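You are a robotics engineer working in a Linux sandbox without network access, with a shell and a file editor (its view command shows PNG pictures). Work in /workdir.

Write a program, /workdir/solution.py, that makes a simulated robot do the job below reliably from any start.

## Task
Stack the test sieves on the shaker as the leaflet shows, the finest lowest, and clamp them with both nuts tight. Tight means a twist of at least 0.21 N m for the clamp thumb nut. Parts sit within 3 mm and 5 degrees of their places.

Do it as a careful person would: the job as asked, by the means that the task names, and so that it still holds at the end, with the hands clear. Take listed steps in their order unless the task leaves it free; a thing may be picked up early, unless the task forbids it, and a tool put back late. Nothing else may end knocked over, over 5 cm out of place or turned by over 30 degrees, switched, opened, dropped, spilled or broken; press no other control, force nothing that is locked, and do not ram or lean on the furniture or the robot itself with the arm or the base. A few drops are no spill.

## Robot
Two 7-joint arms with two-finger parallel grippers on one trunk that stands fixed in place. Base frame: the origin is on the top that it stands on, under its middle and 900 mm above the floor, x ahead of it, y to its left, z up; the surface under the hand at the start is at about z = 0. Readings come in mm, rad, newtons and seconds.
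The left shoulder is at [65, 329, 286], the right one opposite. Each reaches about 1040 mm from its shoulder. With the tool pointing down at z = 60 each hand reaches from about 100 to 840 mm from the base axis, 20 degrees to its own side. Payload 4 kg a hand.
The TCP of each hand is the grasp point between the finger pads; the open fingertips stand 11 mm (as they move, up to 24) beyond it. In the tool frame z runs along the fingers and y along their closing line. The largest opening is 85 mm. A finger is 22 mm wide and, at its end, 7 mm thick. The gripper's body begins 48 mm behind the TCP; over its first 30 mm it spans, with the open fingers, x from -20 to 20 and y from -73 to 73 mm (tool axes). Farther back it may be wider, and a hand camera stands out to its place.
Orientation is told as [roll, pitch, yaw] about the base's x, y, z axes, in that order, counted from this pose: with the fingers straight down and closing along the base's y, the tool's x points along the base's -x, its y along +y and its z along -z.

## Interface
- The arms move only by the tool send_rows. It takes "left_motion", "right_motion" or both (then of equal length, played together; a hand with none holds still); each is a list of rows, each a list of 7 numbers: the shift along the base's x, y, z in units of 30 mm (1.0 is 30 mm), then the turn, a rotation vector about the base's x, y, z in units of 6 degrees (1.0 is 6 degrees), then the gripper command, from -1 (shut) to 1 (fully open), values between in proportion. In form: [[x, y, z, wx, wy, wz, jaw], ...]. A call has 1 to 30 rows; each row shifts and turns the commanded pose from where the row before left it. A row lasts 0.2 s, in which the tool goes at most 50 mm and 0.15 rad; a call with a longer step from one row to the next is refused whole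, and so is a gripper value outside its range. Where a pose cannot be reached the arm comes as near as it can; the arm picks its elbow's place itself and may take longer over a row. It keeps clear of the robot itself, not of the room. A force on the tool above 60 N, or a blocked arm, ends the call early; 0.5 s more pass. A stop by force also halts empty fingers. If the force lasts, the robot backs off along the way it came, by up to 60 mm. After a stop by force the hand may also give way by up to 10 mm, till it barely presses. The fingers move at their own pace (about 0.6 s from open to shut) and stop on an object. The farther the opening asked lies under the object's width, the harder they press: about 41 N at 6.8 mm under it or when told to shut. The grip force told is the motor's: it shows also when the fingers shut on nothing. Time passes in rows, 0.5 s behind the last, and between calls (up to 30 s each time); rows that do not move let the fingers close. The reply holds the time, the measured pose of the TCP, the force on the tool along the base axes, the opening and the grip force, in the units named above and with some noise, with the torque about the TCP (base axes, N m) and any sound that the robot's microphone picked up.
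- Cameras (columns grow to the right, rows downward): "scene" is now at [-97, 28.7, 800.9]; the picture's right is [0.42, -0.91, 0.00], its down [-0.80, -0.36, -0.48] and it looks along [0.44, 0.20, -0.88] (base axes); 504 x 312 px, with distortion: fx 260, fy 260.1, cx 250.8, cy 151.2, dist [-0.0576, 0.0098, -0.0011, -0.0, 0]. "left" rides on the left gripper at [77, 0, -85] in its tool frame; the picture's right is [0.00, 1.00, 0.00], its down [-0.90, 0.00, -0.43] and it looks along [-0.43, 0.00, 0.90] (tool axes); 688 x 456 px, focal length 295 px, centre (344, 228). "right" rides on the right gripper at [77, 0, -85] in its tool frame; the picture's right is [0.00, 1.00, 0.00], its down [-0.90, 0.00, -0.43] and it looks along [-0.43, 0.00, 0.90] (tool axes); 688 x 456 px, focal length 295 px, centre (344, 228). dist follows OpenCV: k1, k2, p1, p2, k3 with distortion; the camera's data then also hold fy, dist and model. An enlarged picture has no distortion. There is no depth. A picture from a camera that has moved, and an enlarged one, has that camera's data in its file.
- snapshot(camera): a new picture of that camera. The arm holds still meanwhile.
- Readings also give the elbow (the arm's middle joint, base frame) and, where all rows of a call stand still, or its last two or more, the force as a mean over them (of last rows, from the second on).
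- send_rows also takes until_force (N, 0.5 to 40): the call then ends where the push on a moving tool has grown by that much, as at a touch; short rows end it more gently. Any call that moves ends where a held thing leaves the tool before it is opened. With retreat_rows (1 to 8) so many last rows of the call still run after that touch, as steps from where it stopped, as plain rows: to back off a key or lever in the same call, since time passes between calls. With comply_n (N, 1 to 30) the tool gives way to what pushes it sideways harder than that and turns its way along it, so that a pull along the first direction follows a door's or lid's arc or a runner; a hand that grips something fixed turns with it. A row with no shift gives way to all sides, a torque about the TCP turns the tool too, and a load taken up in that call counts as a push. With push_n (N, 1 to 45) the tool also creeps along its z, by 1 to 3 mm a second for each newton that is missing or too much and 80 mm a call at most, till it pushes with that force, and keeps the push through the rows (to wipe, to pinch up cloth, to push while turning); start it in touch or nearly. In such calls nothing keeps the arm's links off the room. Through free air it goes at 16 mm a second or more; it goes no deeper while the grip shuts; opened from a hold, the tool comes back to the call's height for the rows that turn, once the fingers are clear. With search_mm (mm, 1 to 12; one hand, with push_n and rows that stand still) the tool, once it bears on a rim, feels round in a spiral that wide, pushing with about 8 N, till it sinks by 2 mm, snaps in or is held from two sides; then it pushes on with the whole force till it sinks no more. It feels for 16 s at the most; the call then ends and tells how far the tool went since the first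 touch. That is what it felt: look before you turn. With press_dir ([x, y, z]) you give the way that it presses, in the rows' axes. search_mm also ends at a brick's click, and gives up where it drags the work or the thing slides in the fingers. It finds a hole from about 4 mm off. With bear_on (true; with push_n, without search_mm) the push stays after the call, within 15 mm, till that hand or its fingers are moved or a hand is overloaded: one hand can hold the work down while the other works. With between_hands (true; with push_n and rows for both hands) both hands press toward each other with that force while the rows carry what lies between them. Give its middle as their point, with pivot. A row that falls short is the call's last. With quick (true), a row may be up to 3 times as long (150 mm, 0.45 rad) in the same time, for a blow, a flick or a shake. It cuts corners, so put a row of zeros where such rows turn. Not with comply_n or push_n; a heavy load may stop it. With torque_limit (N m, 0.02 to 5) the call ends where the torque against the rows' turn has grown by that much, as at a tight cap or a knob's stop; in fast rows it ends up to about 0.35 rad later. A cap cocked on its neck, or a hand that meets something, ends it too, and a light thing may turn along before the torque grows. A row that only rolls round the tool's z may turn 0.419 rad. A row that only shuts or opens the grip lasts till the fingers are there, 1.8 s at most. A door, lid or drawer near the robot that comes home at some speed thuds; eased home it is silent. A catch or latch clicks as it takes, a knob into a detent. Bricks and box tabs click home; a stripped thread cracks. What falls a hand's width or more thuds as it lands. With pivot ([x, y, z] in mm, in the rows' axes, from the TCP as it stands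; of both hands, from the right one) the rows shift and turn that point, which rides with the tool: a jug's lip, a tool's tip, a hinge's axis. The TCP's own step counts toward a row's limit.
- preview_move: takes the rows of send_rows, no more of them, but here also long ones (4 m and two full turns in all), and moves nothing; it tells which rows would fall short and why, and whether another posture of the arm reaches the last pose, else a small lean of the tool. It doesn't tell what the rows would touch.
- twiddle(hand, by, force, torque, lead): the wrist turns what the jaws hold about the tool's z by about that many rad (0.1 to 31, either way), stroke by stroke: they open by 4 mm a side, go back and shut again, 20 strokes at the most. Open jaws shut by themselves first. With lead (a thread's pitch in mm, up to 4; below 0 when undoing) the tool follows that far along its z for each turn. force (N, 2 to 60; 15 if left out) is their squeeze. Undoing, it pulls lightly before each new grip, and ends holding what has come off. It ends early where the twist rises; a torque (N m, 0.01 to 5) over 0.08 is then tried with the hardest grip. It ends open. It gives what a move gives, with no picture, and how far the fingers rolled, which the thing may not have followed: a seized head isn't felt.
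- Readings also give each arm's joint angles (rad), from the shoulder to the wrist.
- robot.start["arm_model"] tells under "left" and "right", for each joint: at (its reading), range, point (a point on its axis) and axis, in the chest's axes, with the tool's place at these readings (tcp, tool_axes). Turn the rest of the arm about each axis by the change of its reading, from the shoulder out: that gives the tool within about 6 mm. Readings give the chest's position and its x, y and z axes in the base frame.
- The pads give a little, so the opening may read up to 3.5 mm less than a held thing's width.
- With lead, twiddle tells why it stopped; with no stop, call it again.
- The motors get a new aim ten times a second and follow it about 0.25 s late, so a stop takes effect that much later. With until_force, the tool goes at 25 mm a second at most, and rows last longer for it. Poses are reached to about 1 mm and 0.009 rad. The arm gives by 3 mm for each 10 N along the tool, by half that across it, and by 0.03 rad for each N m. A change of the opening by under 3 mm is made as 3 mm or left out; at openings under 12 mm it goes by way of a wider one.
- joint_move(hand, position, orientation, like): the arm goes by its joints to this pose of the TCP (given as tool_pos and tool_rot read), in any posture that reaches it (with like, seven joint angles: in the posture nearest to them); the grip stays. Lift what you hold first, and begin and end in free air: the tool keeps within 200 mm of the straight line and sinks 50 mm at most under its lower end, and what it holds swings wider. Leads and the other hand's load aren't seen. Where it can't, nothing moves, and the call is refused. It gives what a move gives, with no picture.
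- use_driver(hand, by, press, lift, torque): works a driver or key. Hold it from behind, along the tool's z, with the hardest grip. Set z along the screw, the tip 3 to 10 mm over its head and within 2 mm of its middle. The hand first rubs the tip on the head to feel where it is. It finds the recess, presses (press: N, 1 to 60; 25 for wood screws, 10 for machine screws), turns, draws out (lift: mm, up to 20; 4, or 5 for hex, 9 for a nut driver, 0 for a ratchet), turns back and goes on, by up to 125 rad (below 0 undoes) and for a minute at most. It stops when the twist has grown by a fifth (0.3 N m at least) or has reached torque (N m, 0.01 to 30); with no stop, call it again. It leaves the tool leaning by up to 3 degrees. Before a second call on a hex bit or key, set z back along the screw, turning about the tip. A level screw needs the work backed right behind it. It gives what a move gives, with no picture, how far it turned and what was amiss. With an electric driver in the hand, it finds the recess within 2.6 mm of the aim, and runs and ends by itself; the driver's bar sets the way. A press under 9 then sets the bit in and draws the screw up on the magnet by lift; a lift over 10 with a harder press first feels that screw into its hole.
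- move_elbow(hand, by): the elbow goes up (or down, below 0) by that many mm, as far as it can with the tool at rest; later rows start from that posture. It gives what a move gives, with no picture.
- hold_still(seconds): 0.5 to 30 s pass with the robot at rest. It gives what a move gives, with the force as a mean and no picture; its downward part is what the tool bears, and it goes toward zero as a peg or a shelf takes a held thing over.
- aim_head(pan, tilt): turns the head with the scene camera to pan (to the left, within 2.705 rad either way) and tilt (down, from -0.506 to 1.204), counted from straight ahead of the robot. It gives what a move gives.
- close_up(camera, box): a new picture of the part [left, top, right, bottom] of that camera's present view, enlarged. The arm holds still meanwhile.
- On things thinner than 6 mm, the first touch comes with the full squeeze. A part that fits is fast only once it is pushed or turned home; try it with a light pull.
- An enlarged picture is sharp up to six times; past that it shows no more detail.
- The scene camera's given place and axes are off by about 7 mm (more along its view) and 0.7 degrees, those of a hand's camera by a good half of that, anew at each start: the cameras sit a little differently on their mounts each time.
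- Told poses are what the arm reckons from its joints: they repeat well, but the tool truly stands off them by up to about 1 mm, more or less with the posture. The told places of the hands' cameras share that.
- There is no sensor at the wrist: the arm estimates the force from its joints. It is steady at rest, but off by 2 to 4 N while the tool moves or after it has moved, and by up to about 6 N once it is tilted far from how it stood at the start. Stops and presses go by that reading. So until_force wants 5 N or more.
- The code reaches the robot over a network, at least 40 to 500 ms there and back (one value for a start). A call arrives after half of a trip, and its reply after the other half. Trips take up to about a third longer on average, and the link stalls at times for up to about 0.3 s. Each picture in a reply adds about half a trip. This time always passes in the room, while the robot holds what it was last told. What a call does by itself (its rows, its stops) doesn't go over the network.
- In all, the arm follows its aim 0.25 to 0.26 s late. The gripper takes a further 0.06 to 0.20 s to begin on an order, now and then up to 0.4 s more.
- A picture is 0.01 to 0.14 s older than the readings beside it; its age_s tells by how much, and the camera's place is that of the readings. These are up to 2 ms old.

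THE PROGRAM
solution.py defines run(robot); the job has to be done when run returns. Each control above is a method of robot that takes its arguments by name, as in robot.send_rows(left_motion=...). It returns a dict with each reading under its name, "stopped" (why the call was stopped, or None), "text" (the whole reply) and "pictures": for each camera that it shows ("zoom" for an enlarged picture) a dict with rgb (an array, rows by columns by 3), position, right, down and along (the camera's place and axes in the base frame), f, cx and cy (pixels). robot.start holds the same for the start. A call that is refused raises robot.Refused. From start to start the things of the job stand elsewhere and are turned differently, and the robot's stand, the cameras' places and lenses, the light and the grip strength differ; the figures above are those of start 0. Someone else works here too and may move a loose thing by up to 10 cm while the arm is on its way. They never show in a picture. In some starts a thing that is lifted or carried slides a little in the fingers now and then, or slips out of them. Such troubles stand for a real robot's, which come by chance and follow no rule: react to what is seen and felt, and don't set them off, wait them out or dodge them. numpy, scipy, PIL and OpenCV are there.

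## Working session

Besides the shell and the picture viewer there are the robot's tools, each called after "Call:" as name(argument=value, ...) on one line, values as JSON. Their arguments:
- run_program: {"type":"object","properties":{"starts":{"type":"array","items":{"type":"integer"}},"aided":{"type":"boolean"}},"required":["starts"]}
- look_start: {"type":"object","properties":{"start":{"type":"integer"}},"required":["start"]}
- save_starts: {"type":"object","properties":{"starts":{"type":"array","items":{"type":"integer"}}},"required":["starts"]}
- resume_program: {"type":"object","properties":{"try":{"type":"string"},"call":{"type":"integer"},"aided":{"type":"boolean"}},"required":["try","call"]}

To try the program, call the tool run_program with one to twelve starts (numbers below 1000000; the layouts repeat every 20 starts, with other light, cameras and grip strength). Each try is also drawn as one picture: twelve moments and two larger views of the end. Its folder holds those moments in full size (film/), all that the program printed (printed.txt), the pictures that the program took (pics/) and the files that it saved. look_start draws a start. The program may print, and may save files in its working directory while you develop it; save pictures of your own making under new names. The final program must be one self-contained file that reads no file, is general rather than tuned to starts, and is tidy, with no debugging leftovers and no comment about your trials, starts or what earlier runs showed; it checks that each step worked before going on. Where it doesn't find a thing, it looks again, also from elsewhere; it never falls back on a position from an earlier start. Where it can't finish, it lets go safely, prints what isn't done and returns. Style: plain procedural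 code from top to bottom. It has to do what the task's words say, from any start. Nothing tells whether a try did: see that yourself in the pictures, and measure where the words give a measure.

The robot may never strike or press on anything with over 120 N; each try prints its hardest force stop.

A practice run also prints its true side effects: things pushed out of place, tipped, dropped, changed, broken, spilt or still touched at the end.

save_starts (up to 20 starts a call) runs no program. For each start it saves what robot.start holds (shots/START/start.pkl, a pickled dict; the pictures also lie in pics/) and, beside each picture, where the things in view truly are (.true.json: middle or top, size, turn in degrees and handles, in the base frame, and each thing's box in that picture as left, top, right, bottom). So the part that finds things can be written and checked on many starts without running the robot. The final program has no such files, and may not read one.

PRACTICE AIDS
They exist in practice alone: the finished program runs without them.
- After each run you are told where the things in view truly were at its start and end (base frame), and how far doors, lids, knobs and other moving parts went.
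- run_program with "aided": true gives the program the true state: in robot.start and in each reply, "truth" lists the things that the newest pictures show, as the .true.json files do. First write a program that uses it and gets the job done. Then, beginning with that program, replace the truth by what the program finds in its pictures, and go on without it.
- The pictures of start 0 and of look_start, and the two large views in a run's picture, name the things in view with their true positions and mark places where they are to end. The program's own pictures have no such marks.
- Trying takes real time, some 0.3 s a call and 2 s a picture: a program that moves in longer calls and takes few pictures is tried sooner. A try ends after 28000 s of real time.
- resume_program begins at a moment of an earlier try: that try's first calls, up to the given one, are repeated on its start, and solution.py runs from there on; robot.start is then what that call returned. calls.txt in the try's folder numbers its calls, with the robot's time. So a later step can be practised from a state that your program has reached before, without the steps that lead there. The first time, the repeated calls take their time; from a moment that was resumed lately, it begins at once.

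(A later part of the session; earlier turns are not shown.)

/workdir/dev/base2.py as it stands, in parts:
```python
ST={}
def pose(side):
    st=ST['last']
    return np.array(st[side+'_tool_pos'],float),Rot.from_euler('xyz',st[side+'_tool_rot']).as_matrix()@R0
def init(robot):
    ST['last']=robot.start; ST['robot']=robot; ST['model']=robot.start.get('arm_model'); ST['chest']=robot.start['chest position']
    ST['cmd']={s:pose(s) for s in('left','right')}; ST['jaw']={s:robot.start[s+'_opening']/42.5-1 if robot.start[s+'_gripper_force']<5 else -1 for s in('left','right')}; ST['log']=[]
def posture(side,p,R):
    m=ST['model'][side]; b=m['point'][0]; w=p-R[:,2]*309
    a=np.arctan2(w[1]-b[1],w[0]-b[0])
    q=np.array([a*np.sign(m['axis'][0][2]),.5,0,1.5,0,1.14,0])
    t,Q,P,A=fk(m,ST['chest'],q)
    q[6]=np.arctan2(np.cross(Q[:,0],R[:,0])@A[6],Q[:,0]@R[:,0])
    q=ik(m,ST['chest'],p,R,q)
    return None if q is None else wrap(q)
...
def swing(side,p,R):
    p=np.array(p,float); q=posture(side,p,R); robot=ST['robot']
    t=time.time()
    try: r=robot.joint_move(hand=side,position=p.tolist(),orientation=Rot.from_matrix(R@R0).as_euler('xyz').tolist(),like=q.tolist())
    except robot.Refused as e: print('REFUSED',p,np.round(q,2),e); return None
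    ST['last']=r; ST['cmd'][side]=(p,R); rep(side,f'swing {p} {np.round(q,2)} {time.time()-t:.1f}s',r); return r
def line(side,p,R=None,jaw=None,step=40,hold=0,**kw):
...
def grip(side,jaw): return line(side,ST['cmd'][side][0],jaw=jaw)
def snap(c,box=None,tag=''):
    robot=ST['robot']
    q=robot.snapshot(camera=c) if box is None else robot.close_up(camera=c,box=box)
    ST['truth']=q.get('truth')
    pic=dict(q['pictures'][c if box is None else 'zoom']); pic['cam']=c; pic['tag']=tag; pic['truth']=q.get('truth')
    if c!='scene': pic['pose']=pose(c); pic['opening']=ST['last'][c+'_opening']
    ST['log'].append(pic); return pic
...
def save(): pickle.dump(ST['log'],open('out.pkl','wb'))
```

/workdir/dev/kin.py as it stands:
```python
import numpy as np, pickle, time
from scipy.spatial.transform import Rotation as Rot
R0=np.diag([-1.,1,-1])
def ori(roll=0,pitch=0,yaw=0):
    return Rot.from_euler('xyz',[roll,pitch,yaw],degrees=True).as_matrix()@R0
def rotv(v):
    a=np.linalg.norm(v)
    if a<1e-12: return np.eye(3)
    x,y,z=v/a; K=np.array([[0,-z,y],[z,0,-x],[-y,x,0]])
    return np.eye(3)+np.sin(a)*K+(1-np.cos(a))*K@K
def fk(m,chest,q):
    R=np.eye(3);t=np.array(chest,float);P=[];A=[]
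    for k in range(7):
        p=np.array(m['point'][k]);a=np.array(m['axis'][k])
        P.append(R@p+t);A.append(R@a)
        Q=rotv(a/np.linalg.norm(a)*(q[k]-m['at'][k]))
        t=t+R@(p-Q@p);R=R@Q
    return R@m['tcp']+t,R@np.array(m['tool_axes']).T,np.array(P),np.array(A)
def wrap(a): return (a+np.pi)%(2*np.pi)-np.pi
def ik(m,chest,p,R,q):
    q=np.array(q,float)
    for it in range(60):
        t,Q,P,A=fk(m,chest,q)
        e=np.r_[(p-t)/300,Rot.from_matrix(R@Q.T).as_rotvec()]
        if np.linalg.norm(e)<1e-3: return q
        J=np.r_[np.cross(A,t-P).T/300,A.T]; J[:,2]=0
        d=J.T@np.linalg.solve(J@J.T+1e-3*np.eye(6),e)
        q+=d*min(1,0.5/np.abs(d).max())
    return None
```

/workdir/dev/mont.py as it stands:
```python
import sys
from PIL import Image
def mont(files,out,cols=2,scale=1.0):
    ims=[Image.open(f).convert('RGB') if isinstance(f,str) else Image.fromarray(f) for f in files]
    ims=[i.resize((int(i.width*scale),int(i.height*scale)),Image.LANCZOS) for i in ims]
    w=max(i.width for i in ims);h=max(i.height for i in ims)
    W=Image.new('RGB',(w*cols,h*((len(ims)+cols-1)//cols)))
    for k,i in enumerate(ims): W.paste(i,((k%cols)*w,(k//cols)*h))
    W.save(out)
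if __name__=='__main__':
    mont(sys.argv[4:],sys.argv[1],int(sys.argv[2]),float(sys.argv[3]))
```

```bash
cd /workdir; cat dev/kin.py dev/base2.py > solution.py; cat >> solution.py <<'E'
def run(robot):
    init(robot)
    def settle(): ST['last']=robot.hold_still(seconds=0.5)
    def txt(r): print('   TEXT',[l for l in r['text'].split('\n') if not l.startswith(('left','right','chest','head','time'))],r['stopped'])
    def truth():
        snap('scene'); return ST['truth']
    park={'left':([220,570,470],ori(0,0,90)),'right':([220,-570,470],ori(0,0,-90))}
    swing('left',*park['left'])
    S=np.array([350,80,0.])
    for phi in (45,55,60):
        swing('right',[350,80,300],ori(0,0,-(90-phi))); grip('right',0.46)
        line('right',[350,80,110]); r=line('right',[350,80,68],step=2,until_force=5); txt(r)
        line('right',[350,80,300])
    grip('right',1)
    T=truth(); idx=[1,2,3,4,5,6,7,8]
    names=[t['name'] for t in T]; print(names)
    act='right'; top=48
    plan=[('right',-10,[363,-66]),('left',0,[439,252]),('left',0,[211,-57]),('right',0,[303,340]),('right',-10,[452,-39]),('right',0,[323,230]),('left',0,[327,-223]),('left',70,[440,349])]
    for k,(side,yaw,xy) in enumerate(plan):
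        if side!=act: swing(act,*park[act]); act=side
        sg=1 if side=='right' else -1
        lid=k==7
        R=ori(0,0,yaw)
        b=np.array([60,-330*sg]); d=np.array(xy)-b; g=b+d*min(1,590/np.linalg.norm(d))
        swing(side,[*g,320],R); grip(side,0.1 if lid else .85)
        line(side,[*xy,140]); T=truth()
        c=min((t for t in T if 'size' in t and t['size'][0]==58),key=lambda t:np.hypot(t['centre'][0]-xy[0],t['centre'][1]-xy[1]))['centre']
        line(side,[c[0],c[1],140]); line(side,[c[0],c[1],47 if lid else 42]); grip(side,-1)
        line(side,[c[0],c[1],140]); line(side,[*g,320]); snap(side,tag='held')
        R=ori(0,0,-33*sg)
        swing(side,[350,80,320],R); settle(); snap(side,tag='over')
        zt=top+20+4 if not lid else top+35-6
        line(side,[350,80,zt+60],ori(0,0,-33*sg)); snap(side,tag='hover')
        line(side,[350,80,zt+12]); r=line(side,[350,80,zt-8],step=1,until_force=5); txt(r)
        grip(side,0 if lid else .55)
        line(side,[350,80,320]); settle(); snap(side,tag='after')
        print('PLACED',k,[(t['name'],t['centre'],t['foot_top_z'],t['tilt']) for t in ST['truth'] if 'size' in t and abs(t['centre'][0]-350)<20 and abs(t['centre'][1]-80)<20][-3:])
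        top+=20
    swing(act,*park[act]); side='right'
    swing(side,[250,80,320],ori(0,0,-90)); grip(side,.15); line(side,[250,80,120]); snap(side,tag='bar'); line(side,[250,80,43]); grip(side,-1)
    line(side,[250,80,300]); snap(side,tag='barheld'); line(side,[315,80,280]); snap(side,tag='barside'); line(side,[350,80,280]);snap(side,tag='barover'); line(side,[350,80,263])
    r=line(side,[350,80,220],step=1,until_force=5); txt(r)
    grip(side,0); line(side,[350,80,320]); snap(side,tag='barafter'); print([t for t in ST['truth'] if 'bar' in t['name']])
    swing(side,[235,238,290],ori(0,0,-20)); grip(side,.15); line(side,[235,238,120]); snap(side,tag='nut'); line(side,[235,238,40]); grip(side,-1);line(side,[235,238,290])
    swing(side,[350,138,300],ori(0,0,-90)); settle(); snap(side,tag='nutover'); line(side,[350,138,280]); snap(side,tag='nutover')
    line(side,[350,138,268])
    save()
E
```

```text
(no output)
```

Call:
run_program(starts=[2], aided=true)

```text
start 2: the program ran to its end; ended at 397 s after 221 calls; force stops 0; side effects: sieve nut1 is still touched; picture: runs/008_start2/film.png
truly, at the start (base frame, mm): sieve shaker middle [350.0, 80.0, 123.0], turned -90.0 degrees; catch pan middle [363.0, -66.0, 25.0], turned -75.0 degrees; test sieve middle [439.0, 252.0, 25.0], turned -55.0 degrees; test sieve middle [211.0, -57.0, 25.0], turned 17.0 degrees; test sieve middle [303.0, 340.0, 25.0], turned 97.0 degrees; test sieve middle [452.0, -39.0, 25.0], turned 32.0 degrees; test sieve middle [323.0, 230.0, 25.0], turned -10.0 degrees; test sieve middle [327.0, -223.0, 25.0], turned -167.0 degrees; sieve lid middle [440.0, 349.0, 24.0], turned -108.0 degrees; clamp bar middle [250.0, 80.0, 25.0], turned -90.0 degrees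; clamp thumb nut middle [235.0, 238.0, 20.0], turned -32.0 degrees; clamp thumb nut middle [235.0, -195.0, 20.0], turned -90.0 degrees; print key middle [593.0, -60.0, 79.0], slid to -0.0 (shut 0.0, open 3.0); label printer cover middle [661.0, -20.0, 91.0], turned to -0.0 degrees (shut 0.0, open 95.0); sieve stack leaflet middle [636.0, 309.0, 133.0], turned -83.0 degrees; roasted bean jar middle [410.0, 450.0, 50.0], turned -90.0 degrees
truly, at the end (base frame, mm): sieve shaker middle [350.0, 80.0, 123.0], turned -90.0 degrees; catch pan middle [350.0, 80.0, 59.0], turned -98.0 degrees; test sieve middle [350.0, 79.0, 79.0], turned -21.0 degrees; test sieve middle [350.0, 79.0, 99.0], turned 47.0 degrees; test sieve middle [379.0, 297.0, 25.0], turned 96.0 degrees; test sieve middle [350.0, 79.0, 119.0], turned 8.0 degrees; test sieve middle [350.0, 80.0, 139.0], turned -45.0 degrees; test sieve middle [350.0, 80.0, 159.0], turned -136.0 degrees; sieve lid middle [350.0, 80.0, 178.0], turned -138.0 degrees; clamp bar middle [350.0, 80.0, 216.0], turned -90.0 degrees; clamp thumb nut middle [350.0, 138.0, 247.0], turned -102.0 degrees; clamp thumb nut middle [235.0, -195.0, 20.0], turned -90.0 degrees; sieve board middle [335.0, 80.0, 10.0], turned -90.0 degrees; print key middle [593.0, -60.0, 79.0], slid to -0.0 (shut 0.0, open 3.0); sieve stack leaflet middle [636.0, 309.0, 133.0], turned -83.0 degrees; label printer cover middle [661.0, -20.0, 91.0], turned to -0.0 degrees (shut 0.0, open 95.0)
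truly, parts that move: print key slides from 0 (shut) to 3 (open) mm: -0 at the start, -0 to -0 on the way, -0 at the end; label printer cover turns from 0 (shut) to 95 (open) degrees: -0 at the start, -0 to -0 on the way, -0 at the end; sealer jaw turns from -24 (shut) to 0 (open) degrees: -24 at the start, -24 to -24 on the way, -24 at the end
d in row 4 (right hand): the force on the tool changed by as much as was asked; the commanded pose now lies on the row's line, as far along as the tool got 372.1
   TEXT ["stopped in row 4 (right hand): the force on the tool changed by as much as was asked; the commanded pose now lies on the row's line, as far along as the tool got"] stopped in row 4 (right hand): the force on the tool changed by as much as was asked; the commanded pose now lies on the row's line, as far along as the tool got
right line [349.5  80.2 233.7] -> [349.5, 80.3, 233.7] [0.002, 0.003, -1.57] F [-2.0, 0.1, 0.3] 42.0 [0.948, 0.513, -0.009, 1.412, 0.005, 1.213, 0.613] None 373.3
right line [350.  80. 320.] -> [350.4, 79.5, 318.9] [0.002, 0.002, -1.57] F [-2.1, 0.1, -0.7] 42.0 [0.941, 0.466, -0.019, 1.211, 0.009, 1.463, 0.613] None 375.6
[{'name': 'clamp bar', 'centre': [350.0, 80.0, 216.0], 'size': [148.0, 26.0, 10.0], 'yaw': -90.0, 'tilt': 0, 'foot_top_z': [211.0, 221.0]}]
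right swing [235. 238. 290.] [1.27 0.73 0.   0.84 0.   1.57 1.52] 2.8s -> [235.4, 238.0, 289.2] [0.0, -0.003, -0.351] F [-1.4, 0.2, -0.8] 42.0 [1.272, 0.73, 0.003, 0.845, 0.002, 1.569, 1.52] None 379.7
right line [235. 238. 290.] -> [235.4, 238.1, 289.2] [0.0, -0.003, -0.353] F [-1.4, 0.2, -0.8] 49.3 [1.272, 0.73, 0.002, 0.845, 0.002, 1.569, 1.518] None 380.9
right line [235. 238. 120.] -> [235.4, 237.9, 119.9] [0.0, -0.003, -0.353] F [-1.6, 0.8, 0.4] 49.3 [1.271, 0.836, -0.002, 1.19, 0.005, 1.115, 1.515] None 382.8
right line [235. 238.  40.] -> [235.1, 238.8, 39.1] [-0.002, -0.003, -0.353] F [-1.9, 0.1, -0.7] 49.3 [1.264, 0.944, -0.016, 1.253, 0.019, 0.946, 1.504] None 384.7
right line [235. 238.  40.] -> [235.2, 238.4, 39.5] [0.0, -0.003, -0.353] F [-1.7, 0.5, -0.5] 29.3 [1.264, 0.942, -0.016, 1.257, 0.019, 0.944, 1.506] None 386.0
right line [235. 238. 290.] -> [234.8, 237.8, 289.0] [-0.002, -0.003, -0.353] F [-1.3, 1.3, -1.7] 29.3 [1.272, 0.728, 0.002, 0.846, 0.002, 1.569, 1.518] None 388.2
right swing [350. 138. 300.] [1.01 0.6  0.   1.05 0.   1.5  0.56] 5.8s -> [349.7, 138.1, 299.7] [0.0, 0.004, -1.571] F [-2.0, -1.4, -2.0] 29.3 [1.014, 0.595, 0.0, 1.056, -0.002, 1.487, 0.557] None 392.1
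right line [350. 138. 280.] -> [349.7, 138.0, 279.9] [0.002, 0.004, -1.571] F [-2.2, -0.4, -1.4] 29.3 [1.012, 0.6, -0.003, 1.11, 0.002, 1.428, 0.557] None 395.1
right line [350. 138. 268.] -> [349.6, 137.9, 267.1] [0.002, 0.004, -1.571] F [-1.7, -0.2, -1.2] 29.3 [1.011, 0.607, -0.005, 1.14, 0.002, 1.393, 0.555] None 396.9
```

```bash
cd /workdir/runs/008_start2; grep -B1 -E 'TEXT' printed.txt | grep -v '^--' | sed -E 's/\[[-0-9., ]{30,}\] / /; s/the force on the tool changed.*got/FORCE/' | cut -c1-170 | grep -v TEXT; grep PLACED printed.txt | cut -c1-260; tail -3 calls.txt; python3 - <<'E'
import pickle,sys
sys.path.insert(0,'/workdir/dev')
from mont import mont
L=pickle.load(open('out.pkl','rb'))
L=[p for p in L if p['tag']]
print([ (i,p['tag']) for i,p in enumerate(L)])
mont([L[i]['rgb'] for i in (1,2,3,6,7,22,28,29,30,31,32,33,34,35,36,37,38,39)],'/workdir/dev/m.png',4,.72)
E
```

```text
right line [350.  80.  68.] -> [350.0, 80.0, 67.9] [0.0, 0.0, -0.786] F [-1.1, -0.3, -0.2] 62.1  None 21.0
right line [350.  80.  68.] -> [350.0, 80.2, 69.8] [-0.002, 0.0, -0.613] F [-1.1, 1.7, 3.4] 62.3  None 32.7
right line [350.  80.  68.] -> [350.0, 79.9, 69.5] [0.0, 0.002, -0.527] F [-1.7, 1.5, 3.0] 62.9  None 43.9
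right line [350.  80.  64.] -> [349.9, 80.2, 76.1] [0.002, -0.002, -0.572] F [-0.5, 1.1, 0.6] 58.0  stopped in row 12 (right hand): FORCE 76.0
left line [350.  80.  84.] -> [350.1, 79.6, 96.2] [-0.002, 0.0, 0.574] F [0.2, 0.8, 1.1] 57.1  stopped in row 11 (left hand): FORCE 116.6
left line [350.  80. 104.] -> [350.0, 80.1, 116.2] [0.003, 0.0, 0.574] F [0.7, -0.3, 1.4] 57.7  stopped in row 11 (left hand): FORCE 147.5
right line [350.  80. 124.] -> [349.9, 80.5, 123.6] [0.002, 0.002, -0.574] F [-2.4, 0.4, 0.9] 0.0  None 191.5
right line [350.  80. 144.] -> [350.0, 80.3, 143.9] [0.0, 0.0, -0.574] F [-1.7, 0.2, -0.1] 58.0  None 226.2
right line [350.  80. 164.] -> [350.1, 80.9, 171.5] [0.005, 0.0, -0.578] F [-1.6, -0.5, -0.3] 56.8  stopped in row 17 (right hand): FORCE 257.3
left line [350.  80. 184.] -> [350.1, 79.9, 183.9] [0.0, 0.002, 0.576] F [0.6, 0.3, 1.3] 56.8  None 299.2
left line [350.  80. 209.] -> [350.2, 79.8, 208.5] [-0.002, 0.002, 0.574] F [0.3, -1.1, 1.3] 23.5  None 331.6
right line [350.  80. 220.] -> [349.5, 80.2, 233.7] [0.002, 0.002, -1.571] F [-2.2, 0.0, 0.1] 26.1  stopped in row 4 (right hand): FORCE 372.1
PLACED 0 [('sieve shaker', [350.0, 80.0, 123.0], [12.0, 235.0], 0), ('catch pan', [350.0, 80.0, 59.0], [46.0, 72.0], 0), ('sieve board', [335.0, 80.0, 10.0], [0.0, 20.0], 0)]
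PLACED 1 [('catch pan', [350.0, 80.0, 59.0], [46.0, 72.0], 0), ('test sieve', [350.0, 80.0, 79.0], [66.0, 92.0], 0), ('sieve board', [335.0, 80.0, 10.0], [0.0, 20.0], 0)]
PLACED 2 [('test sieve', [350.0, 80.0, 79.0], [66.0, 92.0], 0), ('test sieve', [350.0, 80.0, 99.0], [86.0, 112.0], 0), ('sieve board', [335.0, 80.0, 10.0], [0.0, 20.0], 0)]
PLACED 3 [('test sieve', [350.0, 79.0, 79.0], [66.0, 92.0], 0), ('test sieve', [350.0, 79.0, 99.0], [86.0, 112.0], 0), ('sieve board', [335.0, 80.0, 10.0], [0.0, 20.0], 0)]
PLACED 4 [('test sieve', [350.0, 79.0, 99.0], [86.0, 112.0], 0), ('test sieve', [350.0, 79.0, 119.0], [106.0, 132.0], 0), ('sieve board', [335.0, 80.0, 10.0], [0.0, 20.0], 0)]
PLACED 5 [('test sieve', [350.0, 79.0, 119.0], [106.0, 132.0], 0), ('test sieve', [350.0, 79.0, 139.0], [126.0, 152.0], 0), ('sieve board', [335.0, 80.0, 10.0], [0.0, 20.0], 0)]
PLACED 6 [('test sieve', [350.0, 80.0, 139.0], [126.0, 152.0], 0), ('test sieve', [350.0, 80.0, 159.0], [146.0, 172.0], 0), ('sieve board', [335.0, 80.0, 10.0], [0.0, 20.0], 0)]
PLACED 7 [('test sieve', [350.0, 80.0, 159.0], [146.0, 172.0], 0), ('sieve lid', [350.0, 80.0, 178.0], [166.0, 190.0], 0), ('sieve board', [335.0, 80.0, 10.0], [0.0, 20.0], 0)]
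219 395.1 s send_rows
220 395.5 s snapshot
221 396.9 s send_rows
[(0, 'held'), (1, 'over'), (2, 'hover'), (3, 'after'), (4, 'held'), (5, 'over'), (6, 'hover'), (7, 'after'), (8, 'held'), (9, 'over'), (10, 'hover'), (11, 'after'), (12, 'held'), (13, 'over'), (14, 'hover'), (15, 'after'), (16, 'held'), (17, 'over'), (18, 'hover'), (19, 'after'), (20, 'held'), (21, 'over'), (22, 'hover'), (23, 'after'), (24, 'held'), (25, 'over'), (26, 'hover'), (27, 'after'), (28, 'held'), (29, 'over'), (30, 'hover'), (31, 'after'), (32, 'bar'), (33, 'barheld'), (34, 'barside'), (35, 'barover'), (36, 'barafter'), (37, 'nut'), (38, 'nutover'), (39, 'nutover')]
```

View /workdir/dev/m.png

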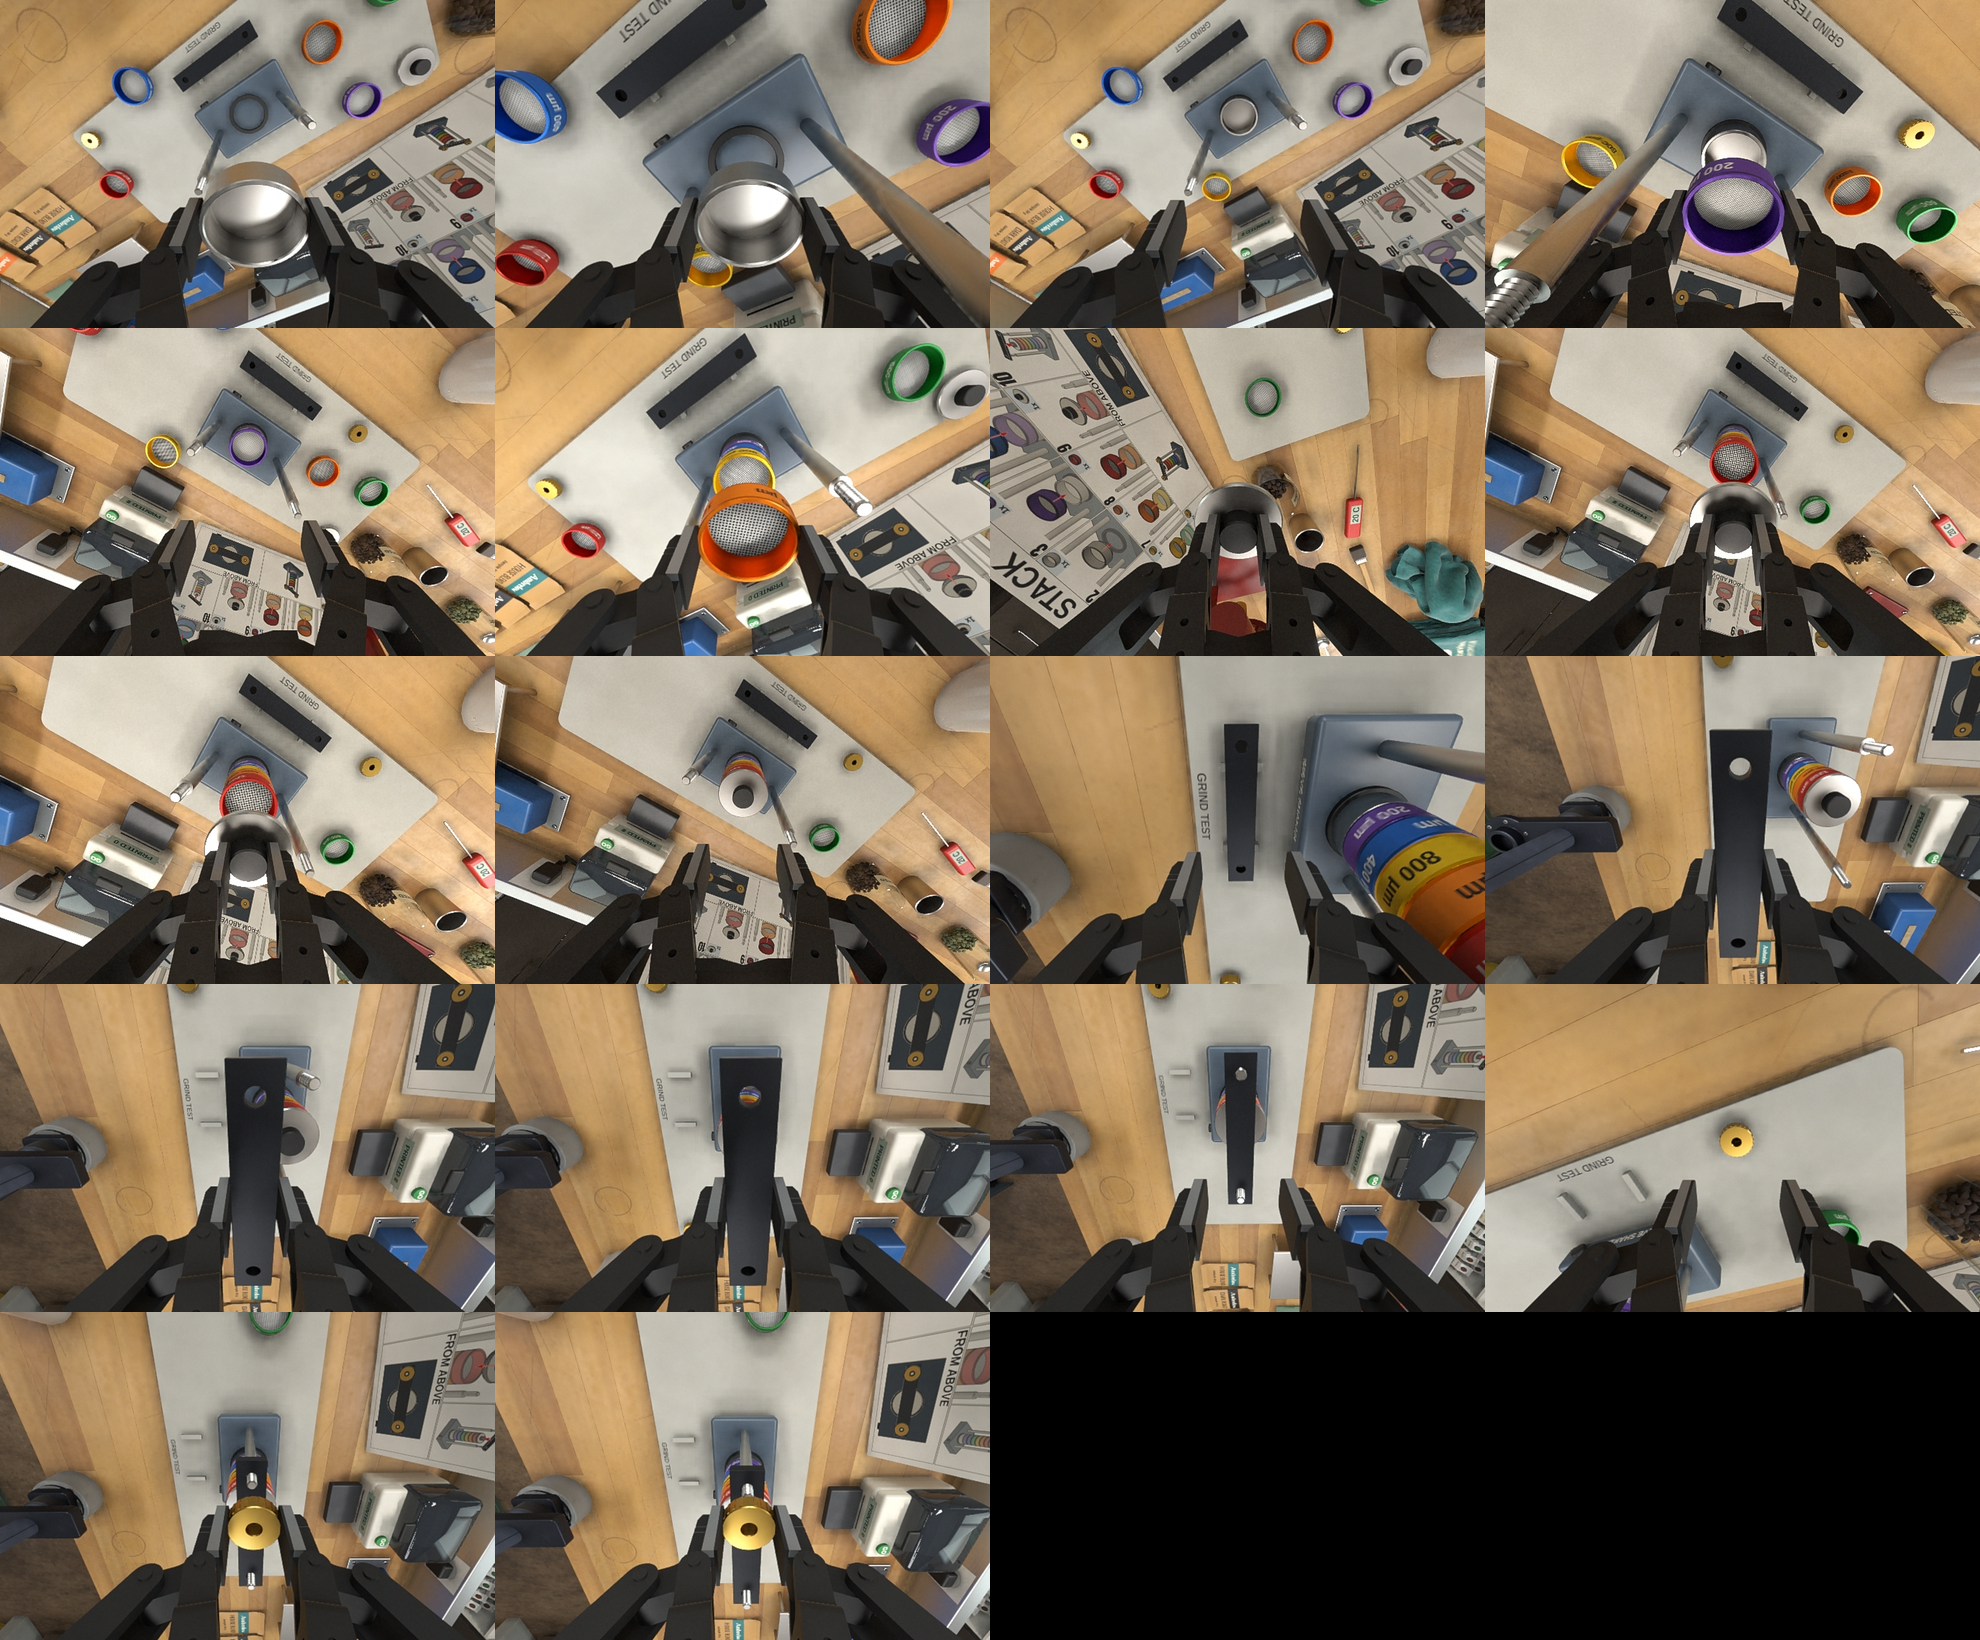

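```bash
cd /workdir; cat dev/kin.py dev/base2.py > solution.py; cat >> solution.py <<'E'
def run(robot):
    init(robot)
    side='right'
    def txt(r):
        ST['last']=r; ST['cmd'][side]=pose(side)
        print('  ',r['time'],r['right_tool_pos'],r['right_tool_rot'],r['right_contact_force'],r['right_torque'],r['right_opening'],r['right_joint angles'][6],[l for l in r['text'].split('\n') if not l.startswith(('left','right','chest','head','time'))],{k:v for k,v in r.items() if not k.startswith(('left','right','chest','head','time','text','truth','pictures','stopped'))})
    def tr():
        snap('right',tag='x'); print('   NUT',[(t['centre'],t['yaw'],t['tilt'],t['foot_top_z']) for t in ST['truth'] if 'nut' in t['name'] and t['centre'][2]>100])
    line(side,[350,138,266],jaw=-1)
    r=line(side,[350,138,255],step=.7,until_force=5); txt(r); tr()
    for k in range(5):
        t=time.time(); r=robot.twiddle(hand=side,by=[3,12,31,31,31][k],lead=1.25,torque=0.3); txt(r); print(time.time()-t); tr()
    save()
E
```

```text
(no output)
```

Call:
resume_program(try="runs/008_start2", call=221, aided=true)

```text
start 2: the program ran to its end; ended at 601 s after 13 calls; force stops 0; side effects: none; picture: runs/009_start2/film.png
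truly, at the start (base frame, mm): sieve shaker middle [350.0, 80.0, 123.0], turned -90.0 degrees; catch pan middle [363.0, -66.0, 25.0], turned -75.0 degrees; test sieve middle [439.0, 252.0, 25.0], turned -55.0 degrees; test sieve middle [211.0, -57.0, 25.0], turned 17.0 degrees; test sieve middle [303.0, 340.0, 25.0], turned 97.0 degrees; test sieve middle [452.0, -39.0, 25.0], turned 32.0 degrees; test sieve middle [323.0, 230.0, 25.0], turned -10.0 degrees; test sieve middle [327.0, -223.0, 25.0], turned -167.0 degrees; sieve lid middle [440.0, 349.0, 24.0], turned -108.0 degrees; clamp bar middle [250.0, 80.0, 25.0], turned -90.0 degrees; clamp thumb nut middle [235.0, 238.0, 20.0], turned -32.0 degrees; clamp thumb nut middle [235.0, -195.0, 20.0], turned -90.0 degrees; print key middle [593.0, -60.0, 79.0], slid to -0.0 (shut 0.0, open 3.0); label printer cover middle [661.0, -20.0, 91.0], turned to -0.0 degrees (shut 0.0, open 95.0); sieve stack leaflet middle [636.0, 309.0, 133.0], turned -83.0 degrees; roasted bean jar middle [410.0, 450.0, 50.0], turned -90.0 degrees
truly, at the end (base frame, mm): sieve shaker middle [350.0, 80.0, 123.0], turned -90.0 degrees; catch pan middle [350.0, 80.0, 59.0], turned -99.0 degrees; test sieve middle [351.0, 80.0, 79.0], turned -22.0 degrees; test sieve middle [351.0, 80.0, 99.0], turned 47.0 degrees; test sieve middle [379.0, 297.0, 25.0], turned 96.0 degrees; test sieve middle [350.0, 80.0, 119.0], turned 8.0 degrees; test sieve middle [350.0, 80.0, 139.0], turned -44.0 degrees; test sieve middle [350.0, 81.0, 159.0], turned -135.0 degrees; sieve lid middle [350.0, 80.0, 178.0], turned -139.0 degrees; clamp bar middle [350.0, 80.0, 216.0], turned -90.0 degrees; clamp thumb nut middle [350.0, 138.0, 228.0], turned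 -115.0 degrees; clamp thumb nut middle [235.0, -195.0, 20.0], turned -90.0 degrees; sieve board middle [335.0, 80.0, 10.0], turned -90.0 degrees; print key middle [593.0, -60.0, 79.0], slid to -0.0 (shut 0.0, open 3.0); sieve stack leaflet middle [636.0, 309.0, 133.0], turned -83.0 degrees; roasted bean jar middle [410.0, 450.0, 50.0], turned -90.0 degrees
truly, parts that move: print key slides from 0 (shut) to 3 (open) mm: -0 at the start, -0 to -0 on the way, -0 at the end; label printer cover turns from 0 (shut) to 95 (open) degrees: -0 at the start, -0 to -0 on the way, -0 at the end; sealer jaw turns from -24 (shut) to 0 (open) degrees: -24 at the start, -24 to -24 on the way, -24 at the end
right line [350. 138. 266.] -> [349.5, 137.8, 265.9] [-0.002, 0.003, -1.573] F [-2.5, -0.7, -1.6] 29.3 [1.012, 0.607, -0.002, 1.141, -0.002, 1.391, 0.557] None 401.5
right line [350. 138. 255.] -> [349.8, 138.3, 256.6] [0.0, 0.003, -1.573] F [-2.0, -1.0, 1.7] 29.3 [1.011, 0.613, -0.003, 1.164, 0.0, 1.363, 0.555] None 405.5
   405.5 [349.8, 138.3, 256.6] [0.0, 0.003, -1.573] [-2.0, -1.0, 1.7] [-0.06, -0.32, -0.01] 29.3 0.555 [] {}
   NUT [([350.0, 138.0, 235.0], -103.0, 0, [228.0, 243.0])]
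   415.1 [349.8, 137.8, 254.1] [-0.002, 0.0, 1.711] [-2.0, -0.1, -1.0] [-0.05, -0.29, 0.07] 44.4 -2.257 ['fingers rolled: 3.002', 'strokes: 2'] {'fingers rolled': 3.002, 'strokes': 2}
46.18956136703491
   NUT [([350.0, 138.0, 235.0], 85.0, 0, [227.0, 242.0])]
   473.3 [349.7, 137.9, 251.9] [-0.005, -0.004, 2.289] [-3.6, 0.4, -0.3] [-0.15, -0.53, -0.03] 44.4 -1.782 ['fingers rolled: 12.008', 'strokes: 5'] {'fingers rolled': 12.008, 'strokes': 5}
170.83559727668762
   NUT [([350.0, 138.0, 232.0], 117.0, 0, [225.0, 240.0])]
   534.4 [349.0, 137.8, 248.6] [-0.012, -0.005, 0.889] [-2.5, -0.2, 0.9] [-0.1, -0.34, 0.05] 44.4 -3.07 ['fingers rolled: 13.963', 'strokes: 5'] {'fingers rolled': 13.963, 'strokes': 5}
164.57049775123596
   NUT [([350.0, 138.0, 230.0], 36.0, 0, [222.0, 237.0])]
   587.7 [349.4, 138.3, 247.7] [-0.002, 0.016, 2.449] [-2.8, -0.3, -0.6] [-0.01, -0.57, -0.02] 44.4 -1.67 ['fingers rolled: 8.762', 'strokes: 5', 'stopped: the twist at the wrist rose to the torque asked for'] {'fingers rolled': 8.762, 'strokes': 5}
133.40330123901367
   NUT [([350.0, 138.0, 228.0], -115.0, 0, [220.0, 235.0])]
   599.9 [349.5, 138.3, 247.9] [0.0, 0.014, 2.418] [-3.0, 0.2, -1.7] [-0.07, -0.42, 0.07] 44.4 -1.698 ['fingers rolled: 0.035', 'strokes: 2', 'stopped: the twist at the wrist rose to the torque asked for'] {'fingers rolled': 0.035, 'strokes': 2}
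34.830586671829224
   NUT [([350.0, 138.0, 228.0], -115.0, 0, [220.0, 235.0])]
```

```bash
cd /workdir; ls . dev runs; ls -l --time-style=full-iso runs/006_start2/printed.txt runs/006_start0/printed.txt runs/008_start2/printed.txt runs/008_start2/solution.py runs/009_start2/printed.txt; ls -l --time-style=full-iso runs/006_start*/pics | grep -E '000_left.png|scene.png'; python3 -c "import cv2,scipy,numpy;print(cv2.__version__,scipy.__version__,numpy.__version__)"; cd runs/009_start2/pics; ls *.png; python3 ../../../dev/mont.py /workdir/dev/m.png 3 0.8 $(ls *right.png | tail -6)
```

```text
.:
dev
pics
runs
shots
solution.py
start0

dev:
base.py
base2.py
cal.py
kin.py
leaf.png
m.png
m2.png
mont.py
r0.png

runs:
002_start2
003_start2
004_start2
005_start2
006_start0
006_start2
007_start2
008_start2
009_start2
-rw-r--r-- 1 agent agent  6698 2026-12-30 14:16:04.845158741 +0000 runs/006_start0/printed.txt
-rw-r--r-- 1 agent agent  6653 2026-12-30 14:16:06.948388656 +0000 runs/006_start2/printed.txt
-rw-r--r-- 1 agent agent 30529 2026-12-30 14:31:00.135202663 +0000 runs/008_start2/printed.txt
-rw-r--r-- 1 agent agent  7252 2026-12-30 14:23:19.869783385 +0000 runs/008_start2/solution.py
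-rw-r--r-- 1 agent agent  1938 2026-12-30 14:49:26.971249348 +0000 runs/009_start2/printed.txt
-rw-r--r-- 1 agent agent 452941 1970-01-01 00:00:00.000000000 +0000 000_left.png
-rw-r--r-- 1 agent agent 263824 1970-01-01 00:00:00.000000000 +0000 000_scene.png
-rw-r--r-- 1 agent agent 243216 1970-01-01 00:00:00.000000000 +0000 050_scene.png
-rw-r--r-- 1 agent agent 500839 1970-01-01 00:00:00.000000000 +0000 000_left.png
-rw-r--r-- 1 agent agent 274895 1970-01-01 00:00:00.000000000 +0000 000_scene.png
-rw-r--r-- 1 agent agent 273677 1970-01-01 00:00:00.000000000 +0000 050_scene.png
4.12.0 1.16.1 2.3.5
264_right.png
266_right.png
269_right.png
272_right.png
275_right.png
277_right.png
```

View /workdir/dev/m.png

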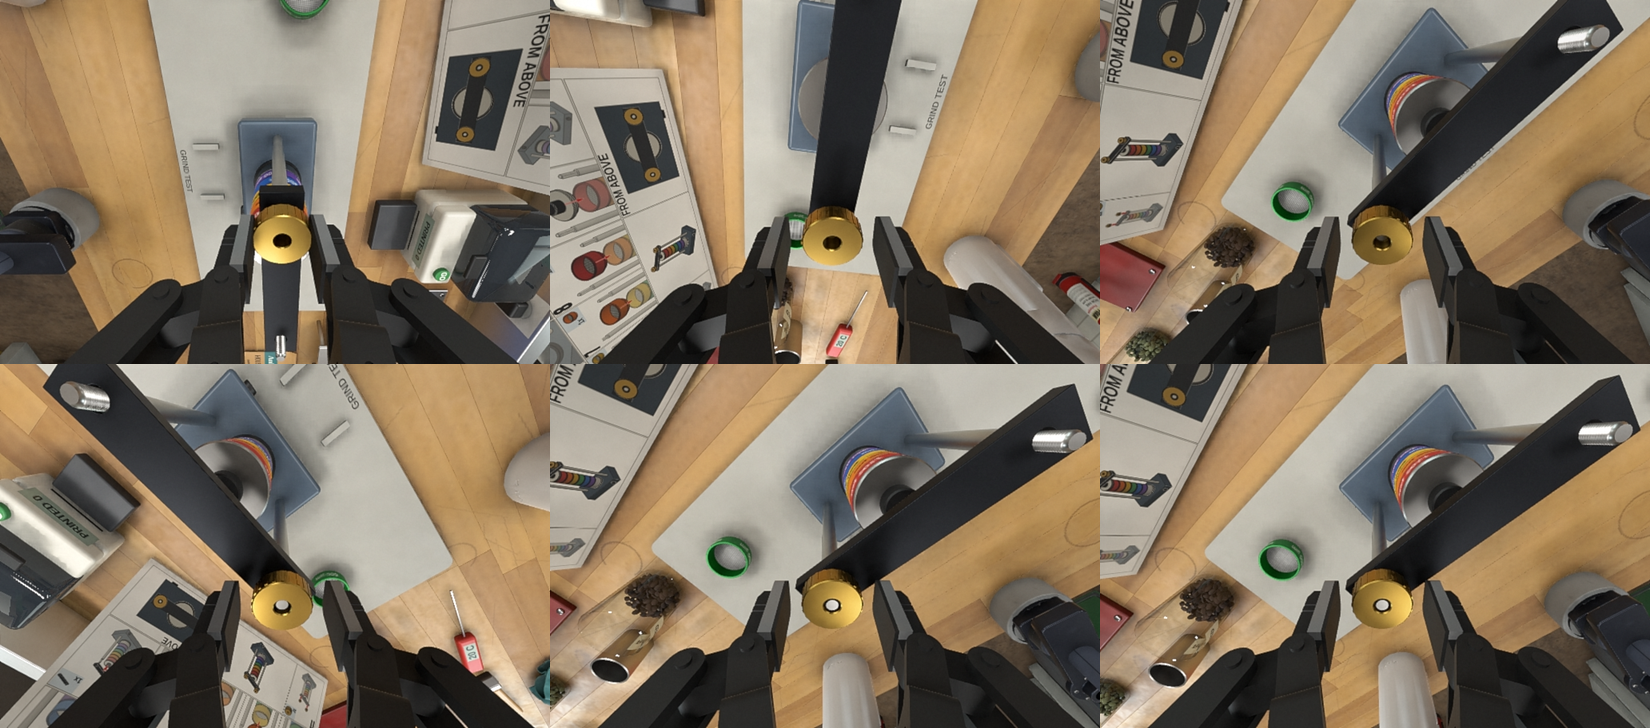

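```bash
cd /workdir
cat dev/kin.py dev/base2.py > solution.py; cat >> solution.py <<'E'
def rep(*a): pass
def run(robot):
    init(robot)
    park={'left':([220,570,470],ori(0,0,90)),'right':([220,-570,470],ori(0,0,-90))}
    swing('left',*park['left'])
    for side,s in (('right',1),('left',-1)):
        if side=='left': swing('right',*park['right'])
        for p,o in (([440,-170,330],(0,20,0)),([400,30,340],(-25,15,-20)),([330,-290,330],(0,20,-90)),([230,-150,340],(0,20,-180)),([280,-40,340],(25,10,-180)),([330,-130,340],(0,20,-270)),([330,-120,340],(0,-15,-270))):
            r=swing(side,[p[0],s*p[1]+30,p[2]],ori(s*o[0],o[1],s*o[2]))
            if r:
                ST['last']=robot.hold_still(seconds=0.5); snap(side,tag='cal')
    save()
E
python3 - <<'E'
exec(open('/workdir/dev/kin.py').read()); exec(open('/workdir/dev/base2.py').read())
import cv2
d=pickle.load(open('/workdir/shots/0/start.pkl','rb')); ST['model']=d['arm_model']; ST['chest']=d['chest position']
M=np.array([[0,-.9028,-.4301],[1,0,0],[0,-.4301,.9028]])
X,Y=np.meshgrid(np.arange(560,40,-40),np.arange(560,-500,-40),indexing='ij'); P=np.dstack([X,Y,0*X+25]); N=0
for side,s in (('right',1),('left',-1)):
    for p,o in (([440,-170,330],(0,20,0)),([400,30,340],(-25,15,-20)),([330,-290,330],(0,20,-90)),([230,-150,340],(0,20,-180)),([280,-40,340],(25,10,-180)),([330,-130,340],(0,20,-270)),([330,-120,340],(0,-15,-270))):
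        p=np.array([p[0],s*p[1]+30,p[2]]);R=ori(s*o[0],o[1],s*o[2]); print(side,np.round(posture(side,p,R),2))
        C=p+R@[76.8,0,-84];Q=(P-C)@(R@M);u=344+295*Q[...,0]/Q[...,2];v=228+295*Q[...,1]/Q[...,2]
        N=N+((u>15)&(u<673)&(v>15)&((v<270)|((abs(u-344)<95)&(v<400)))&(np.linalg.norm(Q,axis=2)<620)).astype(int)
print(Y[0]//10); print(np.c_[X[:,0],N])
E
```

```text
right [ 0.37  0.52  0.    1.15 -0.13  1.8   2.76]Traceback (most recent call last):
  File "<stdin>", line 8, in <module>
    return _wrapfunc(a, 'round', decimals=decimals, out=out)
    return _wrapit(obj, method, *args, **kwds)
    result = getattr(arr, method)(*args, **kwds)
TypeError: unsupported operand type(s) for *: 'NoneType' and 'float'
```

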